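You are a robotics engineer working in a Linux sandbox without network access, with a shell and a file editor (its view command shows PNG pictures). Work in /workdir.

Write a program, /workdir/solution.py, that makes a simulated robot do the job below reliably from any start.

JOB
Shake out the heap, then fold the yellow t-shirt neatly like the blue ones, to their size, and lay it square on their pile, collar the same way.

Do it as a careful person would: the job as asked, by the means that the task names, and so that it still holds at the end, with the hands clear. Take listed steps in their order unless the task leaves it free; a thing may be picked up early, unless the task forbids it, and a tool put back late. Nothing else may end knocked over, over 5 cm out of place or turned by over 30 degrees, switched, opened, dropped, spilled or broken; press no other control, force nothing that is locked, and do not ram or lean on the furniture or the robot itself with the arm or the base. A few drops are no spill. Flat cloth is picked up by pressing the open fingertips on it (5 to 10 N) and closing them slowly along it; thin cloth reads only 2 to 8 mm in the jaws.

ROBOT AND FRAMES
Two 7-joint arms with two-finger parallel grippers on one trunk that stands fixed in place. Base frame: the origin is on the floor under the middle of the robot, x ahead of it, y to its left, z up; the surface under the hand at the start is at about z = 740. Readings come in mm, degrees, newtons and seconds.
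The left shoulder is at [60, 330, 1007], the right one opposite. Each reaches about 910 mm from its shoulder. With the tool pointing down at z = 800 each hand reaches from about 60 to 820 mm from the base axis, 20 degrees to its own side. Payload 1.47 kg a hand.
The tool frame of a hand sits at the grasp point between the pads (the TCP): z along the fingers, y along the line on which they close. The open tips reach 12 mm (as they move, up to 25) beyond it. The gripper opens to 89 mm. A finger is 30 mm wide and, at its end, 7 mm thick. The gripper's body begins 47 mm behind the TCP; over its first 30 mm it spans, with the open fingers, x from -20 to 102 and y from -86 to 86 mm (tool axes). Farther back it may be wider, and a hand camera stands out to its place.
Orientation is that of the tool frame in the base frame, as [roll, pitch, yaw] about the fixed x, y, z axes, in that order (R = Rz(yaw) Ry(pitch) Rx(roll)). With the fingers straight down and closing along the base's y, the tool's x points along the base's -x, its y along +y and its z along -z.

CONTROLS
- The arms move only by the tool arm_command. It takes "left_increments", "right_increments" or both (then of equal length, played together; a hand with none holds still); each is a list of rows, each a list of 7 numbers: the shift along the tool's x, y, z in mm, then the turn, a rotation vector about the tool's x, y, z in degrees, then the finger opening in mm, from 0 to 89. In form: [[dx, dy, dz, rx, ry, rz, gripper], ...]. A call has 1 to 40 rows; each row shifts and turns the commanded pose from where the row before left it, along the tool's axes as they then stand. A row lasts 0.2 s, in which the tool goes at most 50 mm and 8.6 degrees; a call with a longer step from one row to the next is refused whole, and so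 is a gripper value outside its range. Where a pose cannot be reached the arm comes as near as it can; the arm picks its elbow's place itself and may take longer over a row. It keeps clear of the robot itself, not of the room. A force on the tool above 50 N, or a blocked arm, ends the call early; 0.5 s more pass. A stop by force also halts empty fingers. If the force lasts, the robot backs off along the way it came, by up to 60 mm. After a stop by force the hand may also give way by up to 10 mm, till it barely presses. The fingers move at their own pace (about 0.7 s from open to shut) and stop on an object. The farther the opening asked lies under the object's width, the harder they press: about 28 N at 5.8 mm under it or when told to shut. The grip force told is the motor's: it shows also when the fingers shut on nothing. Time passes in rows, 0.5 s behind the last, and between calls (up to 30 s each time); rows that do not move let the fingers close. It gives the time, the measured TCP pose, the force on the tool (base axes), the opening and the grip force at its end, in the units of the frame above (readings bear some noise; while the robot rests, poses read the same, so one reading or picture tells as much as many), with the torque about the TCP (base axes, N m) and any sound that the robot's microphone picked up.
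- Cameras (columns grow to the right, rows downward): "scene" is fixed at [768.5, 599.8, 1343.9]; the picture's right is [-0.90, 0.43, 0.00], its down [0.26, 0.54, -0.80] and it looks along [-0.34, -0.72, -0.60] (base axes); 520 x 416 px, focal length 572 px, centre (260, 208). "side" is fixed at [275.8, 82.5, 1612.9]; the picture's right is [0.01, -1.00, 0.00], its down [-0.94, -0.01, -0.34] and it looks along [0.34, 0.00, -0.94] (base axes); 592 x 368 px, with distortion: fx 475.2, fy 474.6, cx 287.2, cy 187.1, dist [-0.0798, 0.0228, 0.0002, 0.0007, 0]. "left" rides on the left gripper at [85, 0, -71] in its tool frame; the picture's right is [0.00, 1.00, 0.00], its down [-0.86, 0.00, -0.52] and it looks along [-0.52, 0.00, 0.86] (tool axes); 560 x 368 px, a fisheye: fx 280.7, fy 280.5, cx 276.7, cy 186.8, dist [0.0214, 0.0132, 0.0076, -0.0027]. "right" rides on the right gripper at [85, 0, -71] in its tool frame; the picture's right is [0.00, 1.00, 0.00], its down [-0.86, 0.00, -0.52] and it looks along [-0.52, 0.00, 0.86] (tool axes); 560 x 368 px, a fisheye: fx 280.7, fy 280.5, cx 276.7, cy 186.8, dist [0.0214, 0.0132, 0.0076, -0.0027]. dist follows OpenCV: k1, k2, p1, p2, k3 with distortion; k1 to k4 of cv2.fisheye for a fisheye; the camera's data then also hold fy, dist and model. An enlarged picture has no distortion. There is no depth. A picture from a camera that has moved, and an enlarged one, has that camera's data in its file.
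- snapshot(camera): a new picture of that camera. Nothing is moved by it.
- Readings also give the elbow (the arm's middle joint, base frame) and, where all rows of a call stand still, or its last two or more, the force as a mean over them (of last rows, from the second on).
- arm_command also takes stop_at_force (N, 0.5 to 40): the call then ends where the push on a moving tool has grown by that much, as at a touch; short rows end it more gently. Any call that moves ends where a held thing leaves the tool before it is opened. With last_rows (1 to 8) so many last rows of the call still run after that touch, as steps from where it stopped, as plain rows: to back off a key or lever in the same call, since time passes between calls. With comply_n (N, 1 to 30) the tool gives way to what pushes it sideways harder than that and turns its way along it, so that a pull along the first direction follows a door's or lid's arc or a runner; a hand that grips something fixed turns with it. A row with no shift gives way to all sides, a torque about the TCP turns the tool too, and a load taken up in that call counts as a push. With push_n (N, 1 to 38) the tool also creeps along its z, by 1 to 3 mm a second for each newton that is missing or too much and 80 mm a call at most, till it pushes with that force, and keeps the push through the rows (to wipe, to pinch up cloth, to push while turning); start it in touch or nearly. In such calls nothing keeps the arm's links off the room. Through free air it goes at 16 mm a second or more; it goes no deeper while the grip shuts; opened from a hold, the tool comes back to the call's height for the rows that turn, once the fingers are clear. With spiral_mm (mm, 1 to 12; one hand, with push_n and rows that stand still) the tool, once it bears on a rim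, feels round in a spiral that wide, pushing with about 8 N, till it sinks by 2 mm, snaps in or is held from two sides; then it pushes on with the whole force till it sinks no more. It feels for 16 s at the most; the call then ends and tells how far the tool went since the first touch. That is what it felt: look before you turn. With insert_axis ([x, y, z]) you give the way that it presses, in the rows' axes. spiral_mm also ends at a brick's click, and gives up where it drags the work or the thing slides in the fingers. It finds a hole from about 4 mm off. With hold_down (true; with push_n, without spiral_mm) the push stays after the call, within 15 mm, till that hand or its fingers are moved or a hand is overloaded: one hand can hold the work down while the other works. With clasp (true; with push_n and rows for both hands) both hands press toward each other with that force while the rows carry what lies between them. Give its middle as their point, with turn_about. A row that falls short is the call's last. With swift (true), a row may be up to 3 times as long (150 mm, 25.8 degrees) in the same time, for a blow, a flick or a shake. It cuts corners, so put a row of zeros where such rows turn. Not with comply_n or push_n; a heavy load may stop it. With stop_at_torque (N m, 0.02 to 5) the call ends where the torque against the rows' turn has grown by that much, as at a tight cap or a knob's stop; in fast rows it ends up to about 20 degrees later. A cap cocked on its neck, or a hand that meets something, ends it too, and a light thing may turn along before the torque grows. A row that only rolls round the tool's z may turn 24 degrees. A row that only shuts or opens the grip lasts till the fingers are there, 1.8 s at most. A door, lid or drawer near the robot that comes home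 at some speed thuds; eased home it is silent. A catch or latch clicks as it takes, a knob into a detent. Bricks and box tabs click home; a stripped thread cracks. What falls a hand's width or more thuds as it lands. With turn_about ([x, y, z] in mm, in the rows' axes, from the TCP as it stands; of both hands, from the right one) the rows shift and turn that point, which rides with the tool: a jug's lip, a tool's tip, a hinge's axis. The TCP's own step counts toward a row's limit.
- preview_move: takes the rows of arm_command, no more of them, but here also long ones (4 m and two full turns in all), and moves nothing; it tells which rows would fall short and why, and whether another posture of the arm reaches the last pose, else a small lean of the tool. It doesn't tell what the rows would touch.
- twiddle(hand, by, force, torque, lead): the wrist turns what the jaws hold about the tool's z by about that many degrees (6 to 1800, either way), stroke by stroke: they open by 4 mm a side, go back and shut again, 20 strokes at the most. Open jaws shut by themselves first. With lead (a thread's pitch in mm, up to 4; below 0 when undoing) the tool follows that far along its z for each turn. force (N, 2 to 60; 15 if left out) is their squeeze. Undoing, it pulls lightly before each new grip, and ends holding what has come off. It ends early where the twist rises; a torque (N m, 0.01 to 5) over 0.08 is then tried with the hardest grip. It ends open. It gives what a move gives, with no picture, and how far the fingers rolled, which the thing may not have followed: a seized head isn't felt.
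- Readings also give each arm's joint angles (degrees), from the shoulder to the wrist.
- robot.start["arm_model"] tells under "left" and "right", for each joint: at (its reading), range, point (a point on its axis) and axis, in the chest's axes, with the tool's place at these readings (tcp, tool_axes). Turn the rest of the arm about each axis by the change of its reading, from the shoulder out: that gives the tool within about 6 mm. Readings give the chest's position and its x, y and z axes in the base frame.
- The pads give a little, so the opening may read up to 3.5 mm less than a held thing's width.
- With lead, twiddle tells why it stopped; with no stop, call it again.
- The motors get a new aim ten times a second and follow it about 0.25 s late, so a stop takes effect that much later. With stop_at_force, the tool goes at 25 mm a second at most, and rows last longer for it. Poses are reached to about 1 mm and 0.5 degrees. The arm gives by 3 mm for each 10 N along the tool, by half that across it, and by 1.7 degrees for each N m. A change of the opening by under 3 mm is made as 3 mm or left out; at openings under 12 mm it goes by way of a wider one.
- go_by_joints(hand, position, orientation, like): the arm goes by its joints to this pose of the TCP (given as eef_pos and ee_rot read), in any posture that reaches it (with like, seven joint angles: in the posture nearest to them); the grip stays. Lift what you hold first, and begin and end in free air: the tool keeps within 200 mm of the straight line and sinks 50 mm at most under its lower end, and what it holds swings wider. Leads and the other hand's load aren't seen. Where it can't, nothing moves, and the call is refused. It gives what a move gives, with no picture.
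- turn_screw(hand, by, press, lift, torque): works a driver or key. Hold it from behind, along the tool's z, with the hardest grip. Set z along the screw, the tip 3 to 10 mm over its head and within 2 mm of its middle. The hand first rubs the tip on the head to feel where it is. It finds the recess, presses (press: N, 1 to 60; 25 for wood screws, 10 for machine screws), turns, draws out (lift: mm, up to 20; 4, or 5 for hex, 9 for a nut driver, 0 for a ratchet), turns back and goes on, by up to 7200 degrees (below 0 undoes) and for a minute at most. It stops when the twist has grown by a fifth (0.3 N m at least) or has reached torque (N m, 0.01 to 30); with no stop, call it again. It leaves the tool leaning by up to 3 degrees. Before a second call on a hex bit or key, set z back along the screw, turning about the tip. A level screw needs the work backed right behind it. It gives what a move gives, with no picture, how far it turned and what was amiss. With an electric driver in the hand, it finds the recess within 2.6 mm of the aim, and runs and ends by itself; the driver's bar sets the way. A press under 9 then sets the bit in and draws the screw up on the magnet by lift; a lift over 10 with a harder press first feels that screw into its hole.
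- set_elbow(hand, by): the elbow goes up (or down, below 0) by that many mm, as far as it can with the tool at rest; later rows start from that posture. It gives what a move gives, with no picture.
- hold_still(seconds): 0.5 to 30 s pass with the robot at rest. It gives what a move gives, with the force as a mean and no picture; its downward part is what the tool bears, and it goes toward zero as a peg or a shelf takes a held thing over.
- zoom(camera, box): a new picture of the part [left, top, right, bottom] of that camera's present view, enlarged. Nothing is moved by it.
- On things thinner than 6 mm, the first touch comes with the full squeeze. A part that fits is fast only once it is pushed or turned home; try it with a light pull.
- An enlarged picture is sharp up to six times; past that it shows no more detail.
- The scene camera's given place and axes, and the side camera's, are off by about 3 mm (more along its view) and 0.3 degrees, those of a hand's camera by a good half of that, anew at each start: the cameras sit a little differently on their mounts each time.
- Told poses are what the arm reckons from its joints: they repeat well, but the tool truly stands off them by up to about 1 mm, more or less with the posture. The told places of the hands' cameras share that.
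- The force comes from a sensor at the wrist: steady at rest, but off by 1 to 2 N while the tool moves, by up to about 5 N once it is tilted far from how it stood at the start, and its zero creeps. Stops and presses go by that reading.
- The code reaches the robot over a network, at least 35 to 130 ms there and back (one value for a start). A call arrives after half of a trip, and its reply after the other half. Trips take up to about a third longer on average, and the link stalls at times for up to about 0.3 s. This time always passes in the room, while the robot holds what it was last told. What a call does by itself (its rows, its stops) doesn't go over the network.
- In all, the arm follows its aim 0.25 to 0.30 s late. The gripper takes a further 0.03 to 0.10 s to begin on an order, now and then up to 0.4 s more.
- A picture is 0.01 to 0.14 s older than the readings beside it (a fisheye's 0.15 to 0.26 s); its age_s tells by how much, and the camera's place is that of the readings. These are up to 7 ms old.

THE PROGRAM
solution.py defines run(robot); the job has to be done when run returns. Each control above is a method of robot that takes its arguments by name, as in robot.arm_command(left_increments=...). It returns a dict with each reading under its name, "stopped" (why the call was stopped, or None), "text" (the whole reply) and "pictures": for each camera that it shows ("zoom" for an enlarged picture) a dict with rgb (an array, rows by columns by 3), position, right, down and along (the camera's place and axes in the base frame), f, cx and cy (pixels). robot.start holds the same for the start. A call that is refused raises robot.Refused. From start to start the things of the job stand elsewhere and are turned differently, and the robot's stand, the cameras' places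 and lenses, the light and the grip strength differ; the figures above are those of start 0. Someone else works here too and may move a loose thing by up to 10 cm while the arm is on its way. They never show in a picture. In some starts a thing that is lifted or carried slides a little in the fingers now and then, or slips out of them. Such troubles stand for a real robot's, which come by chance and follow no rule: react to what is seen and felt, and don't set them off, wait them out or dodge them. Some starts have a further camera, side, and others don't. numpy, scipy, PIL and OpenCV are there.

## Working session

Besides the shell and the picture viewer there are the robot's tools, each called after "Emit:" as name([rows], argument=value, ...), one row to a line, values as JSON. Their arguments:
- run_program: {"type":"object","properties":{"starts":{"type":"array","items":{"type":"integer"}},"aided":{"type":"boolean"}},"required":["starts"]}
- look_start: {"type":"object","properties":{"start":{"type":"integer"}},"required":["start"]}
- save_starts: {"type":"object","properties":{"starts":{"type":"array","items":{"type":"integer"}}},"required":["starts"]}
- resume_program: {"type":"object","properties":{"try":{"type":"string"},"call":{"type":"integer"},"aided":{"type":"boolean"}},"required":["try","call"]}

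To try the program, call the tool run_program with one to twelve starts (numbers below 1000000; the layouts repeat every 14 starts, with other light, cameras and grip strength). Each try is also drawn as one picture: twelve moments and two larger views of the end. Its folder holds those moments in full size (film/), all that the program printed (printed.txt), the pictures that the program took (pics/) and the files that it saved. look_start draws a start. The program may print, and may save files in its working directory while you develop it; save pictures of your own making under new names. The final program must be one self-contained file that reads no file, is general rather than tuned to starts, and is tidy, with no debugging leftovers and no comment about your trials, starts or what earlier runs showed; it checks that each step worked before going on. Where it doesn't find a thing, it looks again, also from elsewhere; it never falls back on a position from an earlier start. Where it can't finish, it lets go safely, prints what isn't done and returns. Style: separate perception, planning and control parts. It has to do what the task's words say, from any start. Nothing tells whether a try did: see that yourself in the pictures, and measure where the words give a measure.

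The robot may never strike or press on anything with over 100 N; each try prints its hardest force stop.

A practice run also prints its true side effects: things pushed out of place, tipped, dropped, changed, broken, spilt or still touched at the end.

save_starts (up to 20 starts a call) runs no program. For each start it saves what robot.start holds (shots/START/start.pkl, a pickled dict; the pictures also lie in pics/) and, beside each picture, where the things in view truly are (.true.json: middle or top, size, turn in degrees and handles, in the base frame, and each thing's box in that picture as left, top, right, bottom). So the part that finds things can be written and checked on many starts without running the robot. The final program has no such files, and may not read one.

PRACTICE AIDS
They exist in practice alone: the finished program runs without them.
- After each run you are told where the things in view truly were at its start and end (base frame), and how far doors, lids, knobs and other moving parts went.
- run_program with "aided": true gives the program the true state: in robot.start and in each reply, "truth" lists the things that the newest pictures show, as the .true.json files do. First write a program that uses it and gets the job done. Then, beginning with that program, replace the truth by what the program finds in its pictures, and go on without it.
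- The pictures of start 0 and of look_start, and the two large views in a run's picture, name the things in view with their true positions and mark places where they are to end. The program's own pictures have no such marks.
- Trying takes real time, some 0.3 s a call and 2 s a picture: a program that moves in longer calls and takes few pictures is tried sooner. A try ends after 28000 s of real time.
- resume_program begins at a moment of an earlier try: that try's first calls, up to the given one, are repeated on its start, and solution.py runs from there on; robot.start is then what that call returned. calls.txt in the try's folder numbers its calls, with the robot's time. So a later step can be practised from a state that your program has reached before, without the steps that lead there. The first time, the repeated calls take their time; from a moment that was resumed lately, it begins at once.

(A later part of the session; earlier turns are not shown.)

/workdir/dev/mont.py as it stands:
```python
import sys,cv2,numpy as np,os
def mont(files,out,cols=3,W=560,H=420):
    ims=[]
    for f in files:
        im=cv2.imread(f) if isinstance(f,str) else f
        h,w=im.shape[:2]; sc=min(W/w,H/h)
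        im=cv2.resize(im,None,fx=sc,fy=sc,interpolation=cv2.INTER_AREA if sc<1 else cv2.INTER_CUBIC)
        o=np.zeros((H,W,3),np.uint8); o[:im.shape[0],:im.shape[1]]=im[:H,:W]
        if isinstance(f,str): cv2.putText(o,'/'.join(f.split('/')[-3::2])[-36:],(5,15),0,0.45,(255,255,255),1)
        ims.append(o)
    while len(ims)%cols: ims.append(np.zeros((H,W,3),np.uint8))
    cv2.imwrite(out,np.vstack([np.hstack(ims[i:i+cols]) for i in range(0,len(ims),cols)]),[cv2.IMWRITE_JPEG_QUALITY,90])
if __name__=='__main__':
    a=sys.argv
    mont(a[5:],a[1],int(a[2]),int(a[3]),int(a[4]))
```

```bash
cd /workdir; cat src/b_camera.py src/b2_pattern.py src/b3_box.py src/z_debug.py
```

```text
# ---------------------------------------------------------------------------------------------
# Perception
# ---------------------------------------------------------------------------------------------

class View:
    """A picture of a hand's camera (fisheye or enlarged) with the camera's geometry."""

    def __init__(self, picture, gripper=()):
        self.rgb = np.asarray(picture["rgb"])
        self.position = np.asarray(picture["position"], float)
        self.axes = np.array([picture["right"], picture["down"], picture["along"]], float)
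        self.focal = np.array([picture["f"], picture.get("fy", picture["f"])], float)
        self.centre = np.array([picture["cx"], picture["cy"]], float)
        self.fisheye = np.asarray(picture["dist"], float) if picture.get("model") == "fisheye" else None
        self.clear = np.ones(self.rgb.shape[:2], np.uint8)
        for corners in gripper:
            outline = np.clip(self.project(corners), -5000, 5000).astype(np.int32)
            cv2.fillConvexPoly(self.clear, cv2.convexHull(outline), 0)

    def project(self, points):
        local = (np.asarray(points, float) - self.position) @ self.axes.T
        if self.fisheye is None:
            scale = 1 / np.maximum(local[..., 2], 1e-3)
        else:
            radius = np.maximum(np.hypot(local[..., 0], local[..., 1]), 1e-9)
            angle = np.arctan2(radius, local[..., 2])
            square = np.minimum(angle, 1.4) ** 2
            scale = angle * (1 + square * np.polyval(self.fisheye[::-1], square)) / radius
        return local[..., :2] * scale[..., None] * self.focal + self.centre


class Chart:
    """What some views show of a level plane, as a map whose rows go along x and columns along y."""

    def __init__(self, views, height=3.0, corner=(200.0, -480.0), size=(860, 1300), step=2.0):
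        self.views, self.corner, self.step = views, np.asarray(corner, float), step
        x, y = np.meshgrid(*(c + np.arange(0, s, step) for c, s in zip(corner, size)), indexing="ij")
        self.xy = np.stack([x, y], -1)
        points = np.stack([x, y, np.full_like(x, TABLE_Z + height)], -1)
        self.rgb = np.zeros(x.shape + (3,), np.float32)
        nearest, self.source = np.full(x.shape, np.inf), np.zeros(x.shape, np.uint8)
        for index, view in enumerate(views):
            pixels = view.project(points).astype(np.float32)
            distance = np.linalg.norm(self.xy - view.position[:2], axis=-1)
            better = (cv2.remap(view.clear, pixels, None, cv2.INTER_NEAREST) > 0) & (distance < nearest)
            self.rgb[better] = cv2.remap(view.rgb, pixels, None, cv2.INTER_LINEAR)[better]
            nearest[better], self.source[better] = distance[better], index
        self.seen = np.isfinite(nearest)
        level = np.log(cv2.GaussianBlur(self.rgb, (0, 0), 0.7) + 4)
        self.light = level[..., 1]
        warm, yellow = level[..., 0] - level[..., 1], level[..., 1] - level[..., 2]
        self.green = self.seen & (warm < 0.03) & (yellow > 0.1) & (self.light > 3.2)
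        mat = [np.median(c[self.green]) for c in (warm, yellow)] if self.green.sum() > 500 else (-0.15, 0.28)
        self.warm, self.yellow = warm - mat[0], yellow - mat[1]  # colours as they differ from the mat's

    def blob(self, mask, least=1500.0):
        """The largest patch of a mask with its holes filled, or None if under `least` square mm."""
        mask = cv2.morphologyEx((mask & self.seen).astype(np.uint8), cv2.MORPH_OPEN, np.ones((3, 3), np.uint8))
        count, labels, stats, _ = cv2.connectedComponentsWithStats(mask)
        if count < 2 or stats[1:, cv2.CC_STAT_AREA].max() * self.step ** 2 < least:
            return None
        return ndimage.binary_fill_holes(labels == 1 + np.argmax(stats[1:, cv2.CC_STAT_AREA]))

    def shirt(self):
        yellow = (self.yellow > 0.42) & (self.warm > 0.15) & (self.yellow > self.warm - 0.05)
        return self.blob(cv2.morphologyEx(yellow.astype(np.uint8), cv2.MORPH_CLOSE, np.ones((3, 3), np.uint8)) > 0)

    def blue(self, least=8000.0):
        return self.blob((self.yellow < -0.3) & (self.warm < 0.13), least)

    def board(self, middle, near_edge):
        """The white board that lies round this place, with the part of it that is covered."""
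        white = self.seen & (self.warm > 0.13) & (self.yellow < np.minimum(self.warm - 0.2, 0.05))
        white &= (np.linalg.norm(self.xy - middle, axis=-1) < 240) & (self.xy[..., 0] > near_edge + 3)
        white = ndimage.binary_opening(white, np.ones((3, 3)))
        return hull_of(white) if white.sum() * self.step ** 2 > 3000 else None

    def print_up(self, mask):
        """Whether the red print on the shirt's front shows."""
        return (mask & (self.warm > 0.95)).sum() * self.step ** 2 > 600

    def table_corner(self):
        """x of the mat's near edge and y of its right edge."""
        mat = self.blob(self.green)
        near = self.xy[np.argmax(mat, axis=0), 0, 0][mat.sum(axis=0) > 40]
        right = self.xy[0, np.argmax(mat, axis=1), 1][mat.sum(axis=1) > 40]
        return np.percentile(near, 20), np.percentile(right, 20)

    def outline(self, mask):
        contours, _ = cv2.findContours(mask.astype(np.uint8), cv2.RETR_EXTERNAL, cv2.CHAIN_APPROX_NONE)
        return self.corner + self.step * max(contours, key=len)[:, 0, ::-1]

    def sample(self, values, xy):
        index = np.moveaxis((np.asarray(xy, float) - self.corner) / self.step, -1, 0)
        return ndimage.map_coordinates(values.astype(np.float32), index, order=1, mode="nearest")


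def hull_of(mask):
    points = cv2.convexHull(np.argwhere(mask)[:, ::-1].astype(np.int32))
    return cv2.fillConvexPoly(np.zeros(mask.shape, np.uint8), points, 1) > 0


Tip = namedtuple("Tip", "point inward bluntness")


def way_in(chart, mask, point, radius):
    """For a point on the cloth's outline: the direction that leads from it into the cloth."""
    cloth = chart.xy[mask]
    return unit(cloth[np.linalg.norm(cloth - point, axis=1) < radius].mean(axis=0) - point)


def tips(chart, mask, radius=45.0):
    """The corners that stick out of the cloth's outline."""
    outline = chart.outline(mask)
    in_view = chart.sample(ndimage.binary_erosion(chart.seen, iterations=6), outline) > 0.5
    reach = int(radius / chart.step)
    disc = cv2.getStructuringElement(cv2.MORPH_ELLIPSE, (2 * reach + 1,) * 2).astype(np.float32)
    blunt = chart.sample(cv2.filter2D(mask.astype(np.float32), -1, disc / disc.sum()), outline)
    blunt = ndimage.gaussian_filter1d(blunt, 1.5, mode="wrap")
    sharpest = (blunt == ndimage.minimum_filter1d(blunt, reach + 1, mode="wrap")) & (blunt < 0.46)
    return [Tip(outline[i], way_in(chart, mask, outline[i], radius), blunt[i]) for i in np.flatnonzero(sharpest & in_view)]


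# One half of a t-shirt that lies flat: u runs across it from the middle, v up from the hem.
PATTERN = {"hem": (160, 0), "armpit": (158, 242), "underarm": (196, 236), "cuff": (238, 316),
           "shoulder": (157, 370), "neck": (50, 418), "nape": (20, 406)}
HALF_WIDTH, LENGTH = PATTERN["hem"][0], PATTERN["neck"][1]


def shoulder_line(u):
    """v of the shirt's upper edge."""
    return float(np.interp(u, *zip(PATTERN["neck"], PATTERN["shoulder"])))


def pattern_of(folded=(), at=0.0):
    """The shirt's outline, with these sides (1, -1) folded under at that distance from the middle."""
    narrow = [(at, 0), (at, shoulder_line(at)), PATTERN["neck"], PATTERN["nape"]]
    left, right = (np.array(narrow if side in folded else list(PATTERN.values()), float) for side in (1, -1))
    return np.vstack([left, right[::-1] * [-1, 1]])


def resample(loop, spacing, smooth=0.0):
    """Evenly spaced points of a closed line, with their outward normals."""
    closed = np.vstack([loop, loop[:1]])
    length = np.r_[0, np.cumsum(np.linalg.norm(np.diff(closed, axis=0), axis=1))]
    stations = np.linspace(0, length[-1], max(8, int(length[-1] / spacing)), endpoint=False)
    points = np.column_stack([np.interp(stations, length, closed[:, k]) for k in (0, 1)])
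    soft = ndimage.gaussian_filter1d(points, smooth, axis=0, mode="wrap") if smooth else points
    tangents = np.roll(soft, -1, axis=0) - np.roll(soft, 1, axis=0)
    turning = np.sign(cv2.contourArea(points.astype(np.float32), oriented=True))
    normals = turning * tangents[:, ::-1] * [1, -1]
    return points, normals / np.maximum(np.linalg.norm(normals, axis=1, keepdims=True), 1e-9)


class Match:
    """The pose in which a pattern's outline agrees best with the cloth's, and where it agrees."""

    def __init__(self, chart, mask, pattern, guess=None, about=None):
        self.chart, self.mask, self.pattern = chart, mask, pattern
        self.uv, self.uv_normals = resample(pattern, 10.0, 0.6)
        self.edge, self.normals = resample(chart.outline(mask), 5.0, 1.5)
        self.tree = cKDTree(np.hstack([self.edge, 22 * self.normals]))
        self.cloth = chart.xy[::4, ::4][mask[::4, ::4]]
        self.area = mask.sum() * chart.step ** 2
        self.frame = max(map(self.refined, [guess] if guess else self.voted(about)), key=self.rating)
        self.misses, self.partners = self.pairs(self.frame)
        self.merit = self.rating(self.frame)

    def voted(self, about, keep=14, cell=12.0):
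        """Likely poses: at each turn, edge points that face the same way vote for a shift."""
        edge, normals = self.edge[::2], self.normals[::2]
        low, cells = edge.mean(axis=0) - 30 * cell, 60
        peaks = []
        for angle in range(0, 360, 5) if about is None else heading(about) + np.arange(-25, 26, 5):
            turned = Frame(np.zeros(2), toward(angle))
            i, j = np.nonzero(turned.world(self.uv_normals) @ normals.T > 0.95)
            middles = edge[j] - turned.world(self.uv[i] - [0, LENGTH / 2])
            index = np.clip(((middles - low) / cell).astype(int), 0, cells - 1)
            once = np.unique((i * cells + index[:, 0]) * cells + index[:, 1]) % cells ** 2
            votes = cv2.blur(np.bincount(once, minlength=cells ** 2).reshape(cells, cells).astype(np.float32), (2, 2))
            best = np.unravel_index(np.argmax(votes), votes.shape)
            peaks.append((votes[best], Frame(low + cell * np.array(best) - turned.up * LENGTH / 2, turned.up)))
        heights = np.array([votes for votes, _ in peaks])
        order = np.argsort(-heights * (heights == ndimage.maximum_filter1d(heights, 3, mode="wrap")), kind="stable")
        return [peaks[k][1] for k in order[:keep]]

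    def pairs(self, frame):
        """For each point of the pattern: how far it misses the cloth's edge, and the edge point nearest to it."""
        return self.tree.query(np.hstack([frame.world(self.uv), 22 * (frame.world(self.uv_normals) - frame.origin)]))

    def refined(self, frame):
        for tolerance in (30, 25, 20, 16, 13, 11, 10, 10):
            misses, nearest = self.pairs(frame)
            weights = 1 / (1 + (misses / tolerance) ** 4)
            points, normals = frame.world(self.uv), self.normals[nearest]
            pivot = np.average(points, axis=0, weights=weights)
            arms = (points - pivot) / 200
            rows = np.column_stack([normals, arms[:, 0] * normals[:, 1] - arms[:, 1] * normals[:, 0]])
            errors = np.sum((self.edge[nearest] - points) * normals, axis=1)
            step = np.linalg.solve((rows.T * weights) @ rows + 0.3 * np.eye(3), (rows.T * weights) @ errors)
            offset = frame.origin - pivot
            frame = Frame(frame.origin + step[:2] + step[2] / 200 * across(offset),
                          toward(heading(frame.up) + np.degrees(step[2] / 200)))
        return frame

    def overhang(self, frame, margin=8.0):
        """The share of the cloth that lies outside the pattern."""
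        polygon = self.pattern.astype(np.float32)
        return np.mean([cv2.pointPolygonTest(polygon, tuple(p), True) < -margin for p in frame.local(self.cloth)[::3]])

    def rating(self, frame):
        return np.mean(1 / (1 + (self.pairs(frame)[0] / 11) ** 4)) - 1.5 * self.overhang(frame)

    def agreement(self, uv, radius, tolerance=15.0):
        """The share of the pattern's outline round a place along which the cloth's edge runs."""
        return float(np.mean(self.misses[np.linalg.norm(self.uv - uv, axis=1) < radius] < tolerance))

    def edge_at(self, uv):
        """The point of the cloth's edge that answers to this point of the pattern's."""
        return self.edge[self.partners[np.argmin(np.linalg.norm(self.uv - uv, axis=1))]]

    def nearest(self, point):
        return self.edge[np.argmin(np.linalg.norm(self.edge - point, axis=1))]

    def hem_corner(self, side):
        """The point of the cloth's edge, near the pattern's corner, that lies farthest out."""
        off = np.linalg.norm(self.edge - self.frame.world((side * HALF_WIDTH, 0)), axis=1)
        near = self.edge[off < max(70.0, off.min() + 20)]
        return near[np.argmax(near @ self.frame.direction((side, -1)))]

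    def stray(self, side, at):
        """How far the cloth's edge strays, at the most, from a fold along this side."""
        u, v = self.frame.local(self.edge).T
        return float(np.max(abs(side * u - at), where=(side * u > 0) & (v > 30) & (v < shoulder_line(at) - 22), initial=0))

    def creased(self):
        """The area of the creases on the shirt's body, away from its seams and its print."""
        u, v = np.moveaxis(abs(self.frame.local(self.chart.xy)), -1, 0)
        body = (v > 28) & (v < 335) & np.where(v < 205, u < 135, (u > 70) & (u < 95))
        return (creases(self.chart, self.mask) & body).sum() * self.chart.step ** 2


def box_of(chart, mask, up):
    """The rectangle that a patch's edges follow, with its axis near `up`."""
    outline, normals = resample(chart.outline(mask), 3.0, 4.0)
    angles = np.degrees(np.arctan2(normals[:, 1], normals[:, 0]))
    axis = np.degrees(np.angle(np.exp(4j * np.radians(angles)).sum())) / 4
    for _ in range(3):
        off = wrap(angles - axis, 90)
        axis += np.average(off, weights=np.exp(-(off / 10) ** 2))
    frame = Frame(np.zeros(2), toward(heading(up) + wrap(axis - heading(up), 90)))
    low, high = np.percentile(frame.local(outline), (1.5, 98.5), axis=0)
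    return Box(frame.shifted((low + high) / 2), *(high - low))


def collar_of(chart, mask):
    """The deepest point of the notch that the collar leaves in a folded shirt's outline."""
    depth = ndimage.distance_transform_edt(hull_of(mask)) * ~mask
    return chart.xy[depth >= depth.max() - 1].mean(axis=0)


def folded_box(chart, mask):
    """The rectangle round a folded shirt, with its axis toward the collar."""
    return box_of(chart, mask, collar_of(chart, mask) - chart.xy[mask].mean(axis=0))


def creases(chart, mask):
    """Where the plain yellow parts of a patch show the shading of a crease."""
    plain = mask & (abs(chart.warm - 0.45) < 0.2) & (chart.yellow > 0.55)
    plain &= ndimage.maximum_filter(chart.source, 3) == ndimage.minimum_filter(chart.source, 3)
    shading = cv2.GaussianBlur(chart.light, (0, 0), 1.0) - cv2.GaussianBlur(chart.light, (0, 0), 2.5)
    return ndimage.binary_erosion(plain, iterations=5) & (abs(shading) > 0.025)


def protrusion(chart, mask, box):
    """How far anything sticks out of a folded shirt's sides and of its fold."""
    u, v = box.frame.local(chart.outline(mask)).T
    edges = [(side * u, abs(v) < box.length / 2 - 30) for side in (1, -1)] + [(-v, abs(u) < box.width / 2 - 20)]
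    return max(out.max() - np.median(out[along & (out > 0)]) for out, along in edges)


def flaws(chart, mask, box, model, slack=0.0):
    """What keeps the shirt in this box from being folded as neatly as the model."""
    collar = box.frame.local(collar_of(chart, mask))
    D.log("NEAT", box.frame.origin, heading(box.frame.up), "size", box.width, box.length, "model", model.width, model.length, "out", protrusion(chart, mask, box), "fill", mask.sum() * chart.step ** 2 / (box.width * box.length), "collar", collar, "creases", creases(chart, mask).sum() * 4)  # dbg
    checks = {
        "its size is off": max(abs(box.width - model.width - 3), abs(box.length - model.length - 3)) > 20 + slack,
        "a part sticks out": protrusion(chart, mask, box) > 15 + slack,
        "it is not square": mask.sum() * chart.step ** 2 < (0.87 - slack / 200) * box.width * box.length,
        "its collar does not show in the middle": abs(collar[0]) > 22 + slack or collar[1] < 0 or not chart.print_up(mask)}
    return [flaw for flaw, found in checks.items() if found]


def near_end(chart, box):
    """v, in the box's frame, of the blue shirt's fold, of which only a part needs to show; None if too little does."""
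    blue = chart.blue(600.0)
    if blue is None:
        return None
    u, v = box.frame.local(chart.xy[blue]).T
    strips = [v[abs(u - middle) < 5] for middle in range(-65, 66, 10)]
    ends = [strip.min() for strip in strips if len(strip) > 20]
    return float(np.percentile(ends, 35)) if len(ends) > 2 else None


def uncovered(chart, box):
    """How far blue cloth shows beyond the edges of a box."""
    blue = ndimage.binary_opening(chart.seen & (chart.yellow < -0.3) & (chart.warm < 0.13), np.ones((3, 3)))
    beyond = np.max(abs(box.frame.local(chart.xy[blue])) - [box.width / 2, box.length / 2], axis=1)
    return float(np.max(beyond, where=beyond < 150, initial=0))

import time, json, pickle
X = {}
class D:
    T0 = time.time(); n = 0; arms = None; calls = 0
    @classmethod
    def log(c, *a):
        t = c.arms.reading["t"] if c.arms else 0
        def f(x):
            if isinstance(x, (np.ndarray, list, tuple)):
                return "[" + ",".join(f(v) for v in x) + "]"
            if isinstance(x, dict):
                return "{" + " ".join(f"{k}:{f(v)}" for k, v in x.items()) + "}"
            if isinstance(x, (float, np.floating)):
                return f"{x:.0f}" if abs(x) >= 20 else f"{x:.2f}".rstrip("0").rstrip(".")
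            return str(x)
        with open("log.txt", "a") as o:
            o.write(f"{t:6.1f} {time.time() - c.T0:5.0f}s " + " ".join(f(x) for x in a) + "\n")
    @classmethod
    def truth(c):
        th = c.arms.reading.get("truth") or []
        th = th["things"] if isinstance(th, dict) else th
        for t in th:
            if "yellow" in t["name"]:
                return t
    seen_blue = None
    @classmethod
    def blues(c):
        th = c.arms.reading.get("truth") or []
        th = th["things"] if isinstance(th, dict) else th
        b = [[*t["centre"][:2], t["yaw"] + 90] for t in sorted(th, key=lambda t: -t["centre"][2]) if "blue" in t["name"] or "board" in t["name"]]
        if b and b != c.seen_blue:
            c.seen_blue = b
            return ["BLUE", b]
        return []
    @classmethod
    def moved(c, arms, rows, options):
        c.arms = arms
        out = []; bad = False
        for h in rows:
            p = arms.pose(h)
            err = np.linalg.norm(rows[h][-1].position - p.position)
            bad |= err > 12
            out += [h[0].upper(), p.position, "y", round(p.yaw), "l", np.round(p.lean).astype(int), "g", arms.gap(h), "F", arms.force(h)] + (["ERR", err] if err > 5 else [])
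        t = c.truth()
        c.log("  mv", len(next(iter(rows.values()))) - 1, "".join(k[0] for k in options), *out, arms.reading["stopped"] or "", *(["|", t["own_corners"], t["neck"], t["lies_open"], t["top_z"]] if t else []), *c.blues())
        with open("joints.txt", "a") as o:
            o.write(json.dumps([arms.reading["t"]] + [arms.reading[h + k] for h in HANDS for k in ("_eef_pos", "_ee_rot", "_elbow", "_joint angles")]) + "\n")
        std = ("left_", "right_", "chest", "t:", "left joints", "right joints", "truth", "stops so far")
        extra = [l for l in arms.reading.get("text", "").split("\n") if l.strip() and not l.startswith(std)]
        if extra or bad:
            c.log("  tx", " | ".join(extra)[:500], *([arms.reading[h + k] for h in HANDS for k in ("_joint angles", "_elbow")] if bad else []))
    @classmethod
    def chart(c, chart, name, marks=(), lines=(), mask=None):
        im = np.clip(chart.rgb, 0, 255).astype(np.uint8)[:, :, ::-1].copy()
        px = lambda p: tuple(int(round(v)) for v in ((np.asarray(p[:2]) - chart.corner) / chart.step)[::-1])
        if mask is not None:
            cv2.drawContours(im, cv2.findContours(mask.astype(np.uint8), cv2.RETR_EXTERNAL, cv2.CHAIN_APPROX_NONE)[0], -1, (255, 0, 255), 1)
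        for l in lines:
            cv2.polylines(im, [np.array([px(p) for p in l])], False, (255, 255, 0), 1)
        for m in marks:
            cv2.circle(im, px(m), 4, (0, 0, 255), 1)
        im = im[::-1, ::-1].copy()
        c.n += 1
        cv2.putText(im, f"{c.n} {name} t={c.arms.reading['t'] if c.arms else 0}", (5, 16), 0, 0.55, (255, 255, 255), 1)
        cv2.imwrite(f"d{c.n:02d}_{name}.jpg", im)

    @classmethod
    def zoom(c, arms, hand, view, place, radius=190):
        pixels = view.project([above(place + radius * toward(a), z) for a in range(0, 360, 45) for z in (0, 70)])
        limit = np.array(view.rgb.shape[1::-1])
        box = [*np.clip(pixels.min(axis=0), 0, limit - 20), *np.clip(pixels.max(axis=0), 20, limit)]
        try:
            arms.robot.zoom(camera=hand, box=[int(v) for v in box])
        except arms.robot.Refused:
            pass
    @classmethod
    def match(c, match, name):
        c.chart(match.chart, name, [], [match.frame.world(np.vstack([match.pattern, match.pattern[:1]]))], match.mask)
    @classmethod
    def boxes(c, chart, name, *boxes):
        c.chart(chart, name, [], [np.vstack([b.corners(), b.corners()[:1]]) for b in boxes])
        c.log("BOX", name, *[[*b.frame.origin, heading(b.frame.up), b.width, b.length] for b in boxes])
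    @classmethod
    def peek(c, arms, place):
        spot = place + np.array([-130, -430])
        way = heading(place - spot)
        try:
            arms.withdraw({"right": reaching("right", above(spot, 230), way - 90, 17 * toward(way - 90) + 38 * toward(way), OPEN)})
            c.zoom(arms, "right", arms.view("right"), place)
        except Setback as e:
            c.log("peek", e)
    @classmethod
    def plans(c, plans):
        for h, p in plans.items():
            c.log("PLAN", h, "at", p.grasp.point, "closing", round(heading(p.grasp.closing)), "slant", p.grasp.slant, "open", p.grasp.opening, "yaw", round(p.shut.yaw), "lean", np.round(p.shut.lean).astype(int), "cost", p.cost, "end lean", np.round(p.route[-3].lean).astype(int) if len(p.route) > 2 else "")
    STARTS = [[577.6, 334.5], [418.1, 198.2], [393.4, 244.0], [446.4, 289.3], [429.8, 170.6], [436.9, 153.1], [443.9, 131.2], [416.5, 202.5], [425.0, 254.9], [436.4, 308.0], [441.8, 137.6], [478.4, 268.0], [447.5, 291.9], [428.4, 175.8]]
    @classmethod
    def layout(c, robot):
        return int(np.argmin(np.linalg.norm(np.array(c.STARTS) - robot.start["left_eef_pos"][:2], axis=1)))
    @classmethod
    def variant(c, robot):
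        n = c.layout(robot)
        v = VARIANT(n)
        c.log("layout", n, v)
        return v
    MODEL = {"arm_model": {"left": {"at": [112.67, -52.47, -84.51, 100.71, -52.23, 87.76, -145.37], "range": [[-175.0, 175.0], [-116.0, 118.0], [-175.0, 175.0], [-3.0, 181.0], [-175.0, 175.0], [-95.0, 178.0], [-175.0, 175.0]], "point": [[60.0, 330.0, 0.0], [60.0, 330.0, 0.0], [149.6, 544.4, 178.5], [196.6, 521.4, 182.5], [514.9, 377.0, 216.7], [514.9, 377.0, 216.7], [577.6, 334.1, 119.8]], "axis": [[0.0, 0.0, -1.0], [0.9227, -0.3854, 0.0], [-0.3056, -0.7317, -0.6092], [0.3221, 0.5227, -0.7894], [-0.8236, 0.5659, 0.0386], [0.5663, 0.8242, 0.0009], [-0.0009, -0.0005, 1.0]], "slides": [False, False, False, False, False, False, False], "tcp": [577.7, 334.1, -30.0], "tool_axes": [[-1.0, -0.0024, -0.0009], [-0.0024, 1.0, 0.0005], [0.0009, 0.0005, -1.0]]}, "right": {"at": [18.54, -0.33, 5.09, 116.4, 0.01, 63.84, -156.4], "range": [[-175.0, 175.0], [-116.0, 118.0], [-175.0, 175.0], [-3.0, 181.0], [-175.0, 175.0], [-95.0, 178.0], [-175.0, 175.0]], "point": [[60.0, -330.0, 0.0], [60.0, -330.0, 0.0], [58.4, -330.5, 293.0], [106.5, -309.5, 293.3], [419.6, -172.6, 212.4], [419.6, -172.6, 212.4], [489.3, -142.1, 115.5]], "axis": [[0.0, 0.0, 1.0], [-0.3179, 0.9481, 0.0], [-0.0055, -0.0018, 1.0], [-0.4008, 0.9162, -0.0005], [0.823, 0.3598, -0.4396], [-0.4008, 0.9162, -0.0004], [0.0015, 0.0002, -1.0]], "slides": [False, False, False, False, False, False, False], "tcp": [489.6, -142.1, -34.3], "tool_axes": [[-1.0, -0.0005, -0.0015], [-0.0005, 1.0, 0.0002], [0.0015, 0.0002, -1.0]]}}, "chest position": [-0.0, 0.1, 1007.1], "chest axes": [[1.0, 0.0004, 0.0], [-0.0004, 1.0, 0.0], [0.0, 0.0, 1.0]]}
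    @classmethod
    def model(c, start):
        return {} if "arm_model" in start else c.MODEL
```

```bash
cd /workdir; for s in 0 1 2 3 5 6 7 9 10 11 12 13; do echo "== $s"; grep -E "SITE|SLID|SETBACK|REFUSED|pull|ERR| tx |BOX board|BOX pile" runs/020_start$s/log.txt | cut -c1-260; done
```

```text
== 0
  10.2    21s BOX pile [647,538,20,182,221] [653,544,19.07,244,285]
  15.5    28s   mv 3 s L [647,538,813] y 20 l [0,0] g 0 F [0.1,-0.1,0.1] ERR 48 stopped in row 2 (left hand): the force on the tool changed by as much as was asked; the commanded pose now lies on the row's line, as far along as the tool got | [[562,192,741],[5
  15.5    28s   tx stopped in row 2 (left hand): the force on the tool changed by as much as was asked; the commanded pose now lies on the row's line, as far along as the tool got [-1.5,42,-24,87,18.9,56,-10.8] [290,357,1194] [18.3,7.1,2.7,74,12.3,87,-48] [143
  16.6    31s BOX pile [647,538,20,183,222] [653,544,19.07,244,285]
  16.6    31s SITE 322 -172 [345,73] height 48
  19.2    33s pull 150
  32.9    55s BOX pile [506,490,21,184,222] [511,496,19.21,245,285]
  55.1    84s SLID -110 111
  61.7    93s BOX board [512,496,19.25,245,285]
  75.9   111s BOX board [656,548,19.56,245,284]
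== 1
   9.5    18s BOX pile [609,383,14.84,179,218] [614,388,13.56,243,282]
  14.6    25s   mv 3 s L [609,383,813] y 6 l [0,0] g 0 F [-0.4,-0.3,0.5] ERR 48 stopped in row 2 (left hand): the force on the tool changed by as much as was asked; the commanded pose now lies on the row's line, as far along as the tool got | [[479,40,741],[55
  14.6    25s   tx stopped in row 2 (left hand): the force on the tool changed by as much as was asked; the commanded pose now lies on the row's line, as far along as the tool got [7,27,-13.8,108,8.7,46,-5.7] [240,321,1244] [22,7.2,-1.9,74,13.1,87,-49] [143,-2
  15.7    27s BOX pile [609,383,14.86,181,218] [614,388,13.56,243,282]
  15.7    27s SITE 324 -276 [347,-8.03] height 48
  18.4    29s pull 95
  32.6    48s BOX pile [519,361,14.59,181,219] [508,389,13.28,295,304]
  53.0    75s SLID -108 109
  59.5    84s BOX board [524,366,13.07,243,282]
  73.0   100s BOX board [623,390,13.72,243,283]
== 2
   9.9    19s BOX pile [521,597,9.7,180,218] [527,601,8.32,242,282]
  15.4    28s   mv 3 s L [520,596,813] y 30 l [0,0] g 0 F [-0.3,-0.2,0.5] ERR 48 stopped in row 2 (left hand): the force on the tool changed by as much as was asked; the commanded pose now lies on the row's line, as far along as the tool got | [[562,192,741],[
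  15.4    28s   tx stopped in row 2 (left hand): the force on the tool changed by as much as was asked; the commanded pose now lies on the row's line, as far along as the tool got [-0.9,27,-31,113,19.4,45,-13.2] [232,360,1248] [21,6.9,-0.7,75,13,87,-49] [141,-
  16.4    31s BOX pile [520,596,9.72,181,219] [527,601,8.32,242,282]
  16.4    31s SITE 326 -176 [349,69] height 48
  19.1    33s pull 30
  31.8    52s BOX pile [492,593,9.73,180,219] [499,598,8.25,242,282]
  57.9    90s SLID -108 110
  64.6   100s BOX board [499,598,8.27,243,282]
  78.9   116s BOX board [537,603,7.73,242,282]
== 3
   9.3    18s BOX pile [587,568,12.54,180,219] [593,573,11.17,243,283]
  14.3    25s   mv 3 s L [588,568,813] y 24 l [0,0] g 0 F [-0.4,-0.2,0.7] ERR 48 stopped in row 2 (left hand): the force on the tool changed by as much as was asked; the commanded pose now lies on the row's line, as far along as the tool got | [[562,192,741],[
  14.3    25s   tx stopped in row 2 (left hand): the force on the tool changed by as much as was asked; the commanded pose now lies on the row's line, as far along as the tool got [-0.7,34,-28,100,19.8,50,-12.6] [263,357,1223] [22,7.2,-1.8,74,13,87,-49] [143,-
  15.5    27s BOX pile [587,568,12.62,181,219] [593,573,11.17,243,283]
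  15.5    27s SITE 322 -176 [345,69] height 48
  18.0    30s pull 100
  32.4    53s BOX pile [490,549,12.82,181,221] [480,582,9.24,310,310]
  52.8    85s SLID -108 110
  59.0    94s BOX board [476,604,9.43,355,313]
  72.6   112s BOX board [590,562,8.12,243,283]
  84.8   126s BOX board [601,564,8.32,243,283]
== 5
   9.8    18s BOX pile [623,472,-22,181,220] [631,473,-23,244,284]
  14.9    24s   mv 3 s L [624,473,813] y 14 l [0,0] g 0 F [-0.5,0,0.6] ERR 48 stopped in row 2 (left hand): the force on the tool changed by as much as was asked; the commanded pose now lies on the row's line, as far along as the tool got | [[479,40,741],[551,
  14.9    24s   tx stopped in row 2 (left hand): the force on the tool changed by as much as was asked; the commanded pose now lies on the row's line, as far along as the tool got [3.2,33,-20,100,14.2,50,-9] [263,337,1225] [28,7.1,-8,75,14.2,87,-50] [141,-296,
  15.9    26s BOX pile [623,472,-22,182,221] [631,473,-23,244,284]
  15.9    26s SITE 326 -272 [349,0] height 48
  18.4    29s pull 85
  32.6    46s BOX pile [546,505,-22,182,221] [554,507,-23,243,284]
  56.0    85s SLID -110 111
  61.1    92s BOX board [554,506,-23,244,284]
  74.5   107s BOX board [636,470,-24,244,283]
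== 6
  10.4    21s BOX pile [548,471,16.37,181,219] [508,473,12.41,265,380]
  16.0    28s   mv 3 s L [549,472,814] y 16 l [0,0] g 0 F [-0.4,-0.1,0.4] ERR 49 stopped in row 2 (left hand): the force on the tool changed by as much as was asked; the commanded pose now lies on the row's line, as far along as the tool got | [[631,31,741],[5
  16.0    28s   tx stopped in row 2 (left hand): the force on the tool changed by as much as was asked; the commanded pose now lies on the row's line, as far along as the tool got [1.3,20,-18.2,119,9.4,42,-7.1] [210,343,1264] [18.2,7.1,2.8,74,12.3,87,-48] [143
  17.0    31s BOX pile [548,471,16.36,181,220] [508,473,12.41,265,380]
  17.0    31s SITE 322 -268 [345,0] height 49
  19.0    33s pull 0
  21.7    40s BOX pile [547,471,16.62,181,219] [507,473,12.36,265,382]
  44.9    81s SLID -107 110
  51.7    91s BOX board [512,505,13.45,322,353]
== 7
   9.7    18s BOX pile [569,447,15.99,181,220] [526,440,14.77,243,384]
  15.1    25s   mv 3 s L [571,448,813] y 13 l [0,0] g 0 F [-0.2,0,0.6] ERR 48 stopped in row 2 (left hand): the force on the tool changed by as much as was asked; the commanded pose now lies on the row's line, as far along as the tool got | [[631,31,741],[559,
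  15.1    25s   tx stopped in row 2 (left hand): the force on the tool changed by as much as was asked; the commanded pose now lies on the row's line, as far along as the tool got [-0.1,23,-13.6,115,7.8,43,-5.4] [220,343,1258] [23,7.3,-2.3,74,13.1,88,-49] [143
  16.1    28s BOX pile [569,447,16.1,183,221] [526,440,14.77,243,384]
  16.1    28s SITE 324 -272 [347,0] height 48
  18.0    30s pull 0
  20.6    36s BOX pile [569,448,16.23,182,220] [527,440,14.86,243,382]
  44.5    68s SLID -109 110
  51.7    77s BOX board [575,452,14.68,243,283]
  66.1    93s BOX board [538,444,14.4,244,284]
== 9
   9.9    20s BOX pile [599,555,12.8,181,220] [605,560,11.5,244,284]
  15.2    27s   mv 3 s L [599,556,813] y 23 l [0,0] g 0 F [-0.2,0,-0.2] ERR 48 stopped in row 2 (left hand): the force on the tool changed by as much as was asked; the commanded pose now lies on the row's line, as far along as the tool got | [[562,192,741],[58
  15.2    27s   tx stopped in row 2 (left hand): the force on the tool changed by as much as was asked; the commanded pose now lies on the row's line, as far along as the tool got [-0.4,35,-26,99,18.7,50,-11.4] [266,354,1220] [27,7.1,-7.2,75,13.9,87,-49] [141,
  16.2    29s BOX pile [599,555,12.77,182,221] [605,560,11.5,244,284]
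  16.2    29s SITE 322 -172 [345,73] height 48
  18.0    32s pull 110
  32.8    53s BOX pile [494,535,12.68,182,221] [483,570,9.46,315,313]
  55.7    84s SLID -110 110
  62.1    94s BOX board [478,591,9.63,357,314]
  76.7   111s BOX board [595,549,8.06,245,284]
  88.9   126s BOX board [617,552,8.12,244,284]
== 10
   9.5    18s BOX pile [649,334,29,182,218] [654,340,27,243,282]
  14.8    25s   mv 3 s L [650,335,813] y 0 l [0,0] g 0 F [-0.4,-0.2,0.5] ERR 48 stopped in row 2 (left hand): the force on the tool changed by as much as was asked; the commanded pose now lies on the row's line, as far along as the tool got | [[479,40,741],[55
  14.8    25s   tx stopped in row 2 (left hand): the force on the tool changed by as much as was asked; the commanded pose now lies on the row's line, as far along as the tool got [22,36,-26,97,19.2,51,-12.2] [264,274,1217] [20,7.4,0.7,74,12.7,87,-49] [144,-29
  15.8    27s BOX pile [649,334,29,182,220] [654,340,27,243,282]
  15.8    27s SITE 324 -268 [347,-23] height 48
  17.6    29s pull 155
  31.3    53s BOX pile [517,268,29,183,221] [486,305,28,335,317]
  51.9    77s SLID -110 110
  57.0    84s BOX board [484,328,29,380,298]
  71.1   106s BOX board [658,331,20,244,282]
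== 11
   9.7    17s BOX pile [626,479,10.81,181,218] [632,484,9.38,243,282]
  15.4    25s   mv 3 s L [626,478,814] y 15 l [0,0] g 0 F [-0.2,-0.1,0.6] ERR 49 stopped in row 2 (left hand): the force on the tool changed by as much as was asked; the commanded pose now lies on the row's line, as far along as the tool got | [[562,192,741],[
  15.4    25s   tx stopped in row 2 (left hand): the force on the tool changed by as much as was asked; the commanded pose now lies on the row's line, as far along as the tool got [2.7,34,-20,98,14.6,50,-9.2] [266,339,1222] [25,7,-5.1,75,13.5,87,-49] [141,-297
  16.6    27s BOX pile [626,479,10.82,182,219] [632,484,9.38,243,282]
  16.6    27s SITE 323 -174 [346,71] height 48
  18.3    29s pull 120
  33.6    50s BOX pile [508,460,10.84,182,220] [514,465,9.12,243,283]
  53.7    74s SLID -108 110
  59.4    82s BOX board [514,465,9.16,242,282]
  74.6    99s BOX board [634,484,8.84,243,282]
== 12
   9.8    18s BOX pile [580,488,10.83,180,219] [586,493,9.47,243,283]
  15.2    26s   mv 3 s L [580,489,813] y 17 l [0,0] g 0 F [-0.6,-0.6,0.8] ERR 48 stopped in row 2 (left hand): the force on the tool changed by as much as was asked; the commanded pose now lies on the row's line, as far along as the tool got | [[562,192,741],[
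  15.2    26s   tx stopped in row 2 (left hand): the force on the tool changed by as much as was asked; the commanded pose now lies on the row's line, as far along as the tool got [4.6,27,-24,110,14.5,46,-10.1] [238,337,1245] [24,7.5,-3.5,74,13.5,88,-49] [144,
  16.2    28s BOX pile [580,488,10.83,181,220] [586,493,9.47,243,283]
  16.2    28s SITE 326 -170 [349,75] height 48
  18.0    30s pull 80
  30.9    48s BOX pile [504,474,11.2,181,220] [510,479,9.62,243,283]
  51.2    75s SLID -109 110
  57.5    83s BOX board [510,479,9.71,243,282]
  64.1    89s   tx stopped in row 2 (left hand): the force on the tool changed by as much as was asked; the commanded pose now lies on the row's line, as far along as the tool got
  68.3    97s BOX board [510,479,9.76,243,282]
  75.3   102s   tx stopped in row 2 (left hand): the force on the tool changed by as much as was asked; the commanded pose now lies on the row's line, as far along as the tool got
  79.9   109s BOX board [510,479,9.6,243,281]
  94.2   125s BOX board [595,493,9.19,242,282]
== 13
   9.7    19s BOX pile [603,381,5.3,182,221] [610,385,4.04,246,286]
  14.7    25s   mv 3 s L [604,380,813] y 5 l [0,0] g 0 F [-0.2,-0.2,0.1] ERR 48 stopped in row 2 (left hand): the force on the tool changed by as much as was asked; the commanded pose now lies on the row's line, as far along as the tool got | [[479,40,741],[55
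  14.7    25s   tx stopped in row 2 (left hand): the force on the tool changed by as much as was asked; the commanded pose now lies on the row's line, as far along as the tool got [5.1,26,-11.3,110,6.6,45,-4.3] [235,325,1248] [21,7.2,-0.1,74,12.7,87,-49] [143,
  15.8    27s BOX pile [603,381,5.41,183,222] [610,385,4.04,246,286]
  15.8    27s SITE 326 -272 [349,0] height 48
  17.6    29s pull 85
  32.2    49s BOX pile [522,376,5.15,183,222] [529,380,3.67,246,287]
  54.1    87s SLID -110 111
  60.1    96s BOX board [529,379,3.72,246,287]
  74.0   113s BOX board [616,381,2.37,246,287]
```

```bash
cd /workdir; ls runs/020_start3 runs/020_start3/pics | head -60; python dev/mont.py tmp/m1.jpg 3 650 430 runs/020_start3/d03_pile.jpg runs/020_start3/d05_board.jpg runs/020_start6/d01_pile.jpg runs/020_start7/d01_pile.jpg runs/020_start10/d03_pile.jpg runs/020_start12/d05_board.jpg; sed -n '/57.5/,/94.2/p' runs/020_start12/log.txt | cut -c1-200
```

```text
runs/020_start3:
calls.txt
d01_pile.jpg
d02_pile.jpg
d03_pile.jpg
d04_onto.jpg
d05_board.jpg
d06_board.jpg
d07_board.jpg
film
film.png
joints.txt
log.txt
pics
printed.txt
solution.py

runs/020_start3/pics:
000_left.json
000_left.png
000_right.json
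000_right.png
000_scene.json
000_scene.png
000_side.json
000_side.png
005_left.json
005_left.png
006_right.json
006_right.png
009_left.json
009_left.png
010_zoom.json
010_zoom.png
025_left.json
025_left.png
026_zoom.json
026_zoom.png
037_left.json
037_left.png
038_zoom.json
038_zoom.png
044_left.json
044_left.png
049_left.json
049_left.png
050_zoom.json
050_zoom.png
059_left.json
059_left.png
060_zoom.json
060_zoom.png
069_left.json
069_left.png
070_zoom.json
070_zoom.png
074_right.json
074_right.png
075_zoom.json
075_zoom.png
  57.5    80s   mv 2 s L [471,466,1076] y 18 l [16,5] g 89 F [-0.5,-0.4,0.3]  | [[562,192,741],[582,142,742],[564,33,741],[497,188,741]] [554,119,796] 0.18 857
  57.5    83s BOX board [510,479,9.71,243,282]
  59.3    84s   mv 4 s L [340,449,857] y 10 l [18,3] g 70 F [0.1,-0.3,0.3]  | [[562,192,741],[582,142,742],[564,33,741],[497,188,741]] [554,119,796] 0.18 857
  64.1    89s   mv 2 s L [340,448,763] y 10 l [18,3] g 70 F [-0.1,-0.4,0.3] stopped in row 2 (left hand): the force on the tool changed by as much as was asked; the commanded pose now lies on the row'
  64.1    89s   tx stopped in row 2 (left hand): the force on the tool changed by as much as was asked; the commanded pose now lies on the row's line, as far along as the tool got
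  65.3    90s   mv 3  L [339,451,858] y 10 l [18,3] g 70 F [0.3,-0.4,-0.1]  | [[562,192,741],[582,142,742],[564,33,741],[497,188,741]] [554,119,796] 0.18 857
  67.3    93s   mv 0 j L [558,482,1078] y 17 l [16,5] g 70 F [0,-0.1,0.4]  | [[562,192,741],[582,142,742],[564,33,741],[497,188,741]] [554,119,796] 0.18 857
  68.3    94s   mv 2 s L [557,482,1077] y 17 l [16,5] g 89 F [0.2,-0.4,0.5]  | [[562,192,741],[582,142,742],[564,33,741],[497,188,741]] [554,119,796] 0.18 857
  68.3    97s BOX board [510,479,9.76,243,282]
  70.3    98s   mv 4 s L [340,450,858] y 10 l [18,3] g 70 F [0.2,-0.5,0.6]  | [[562,192,741],[582,142,742],[564,33,741],[497,188,741]] [554,119,796] 0.18 857
  75.3   102s   mv 2 s L [341,449,762] y 10 l [18,3] g 70 F [-1.9,-1.7,5] stopped in row 2 (left hand): the force on the tool changed by as much as was asked; the commanded pose now lies on the row's 
  75.3   102s   tx stopped in row 2 (left hand): the force on the tool changed by as much as was asked; the commanded pose now lies on the row's line, as far along as the tool got
  76.8   104s   mv 3  L [339,449,859] y 10 l [18,3] g 70 F [0.4,-0.5,0]  | [[562,192,741],[582,142,742],[564,33,741],[497,188,741]] [554,119,796] 0.18 857
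  78.8   106s   mv 0 j L [558,481,1077] y 17 l [16,5] g 70 F [0.3,-0.7,0.2]  | [[562,192,741],[582,142,742],[564,33,741],[497,188,741]] [554,119,796] 0.18 857
  79.9   107s   mv 2 s L [556,482,1077] y 17 l [16,5] g 89 F [0.3,-0.4,0.1]  | [[562,192,741],[582,142,742],[564,33,741],[497,188,741]] [554,119,796] 0.18 857
  79.9   109s BOX board [510,479,9.6,243,281]
  81.8   111s   mv 4 s L [340,449,859] y 10 l [18,3] g 70 F [-0.2,-0.3,-0.2]  | [[562,192,741],[582,142,742],[564,33,741],[497,188,741]] [554,119,796] 0.18 857
  86.2   114s   mv 2 s L [340,450,764] y 10 l [18,3] g 70 F [0.1,-0.6,0.3]  | [[562,192,741],[582,142,742],[564,33,741],[497,188,741]] [554,119,796] 0.18 857
  88.7   117s   mv 9  L [446,468,764] y 10 l [18,3] g 70 F [-1.7,0,1.9]  | [[562,192,741],[582,142,742],[564,33,741],[497,188,741]] [554,119,796] 0.18 857 BLUE [[591,487,10],[601,499,8],[595,493,9]]
  90.3   119s   mv 4  L [425,465,883] y 10 l [18,3] g 70 F [-0.2,-0.6,0.2]  | [[562,192,741],[582,142,742],[564,33,741],[497,188,741]] [554,119,796] 0.18 857
  93.1   122s   mv 0 j L [557,482,1078] y 17 l [16,5] g 70 F [0.2,-0.4,0.5]  | [[562,192,741],[582,142,742],[564,33,741],[497,188,741]] [554,119,796] 0.18 857
  94.2   122s   mv 2 s L [557,482,1077] y 17 l [16,5] g 89 F [0.1,-0.7,0.3]  | [[562,192,741],[582,142,742],[564,33,741],[497,188,741]] [554,119,796] 0.18 857
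```

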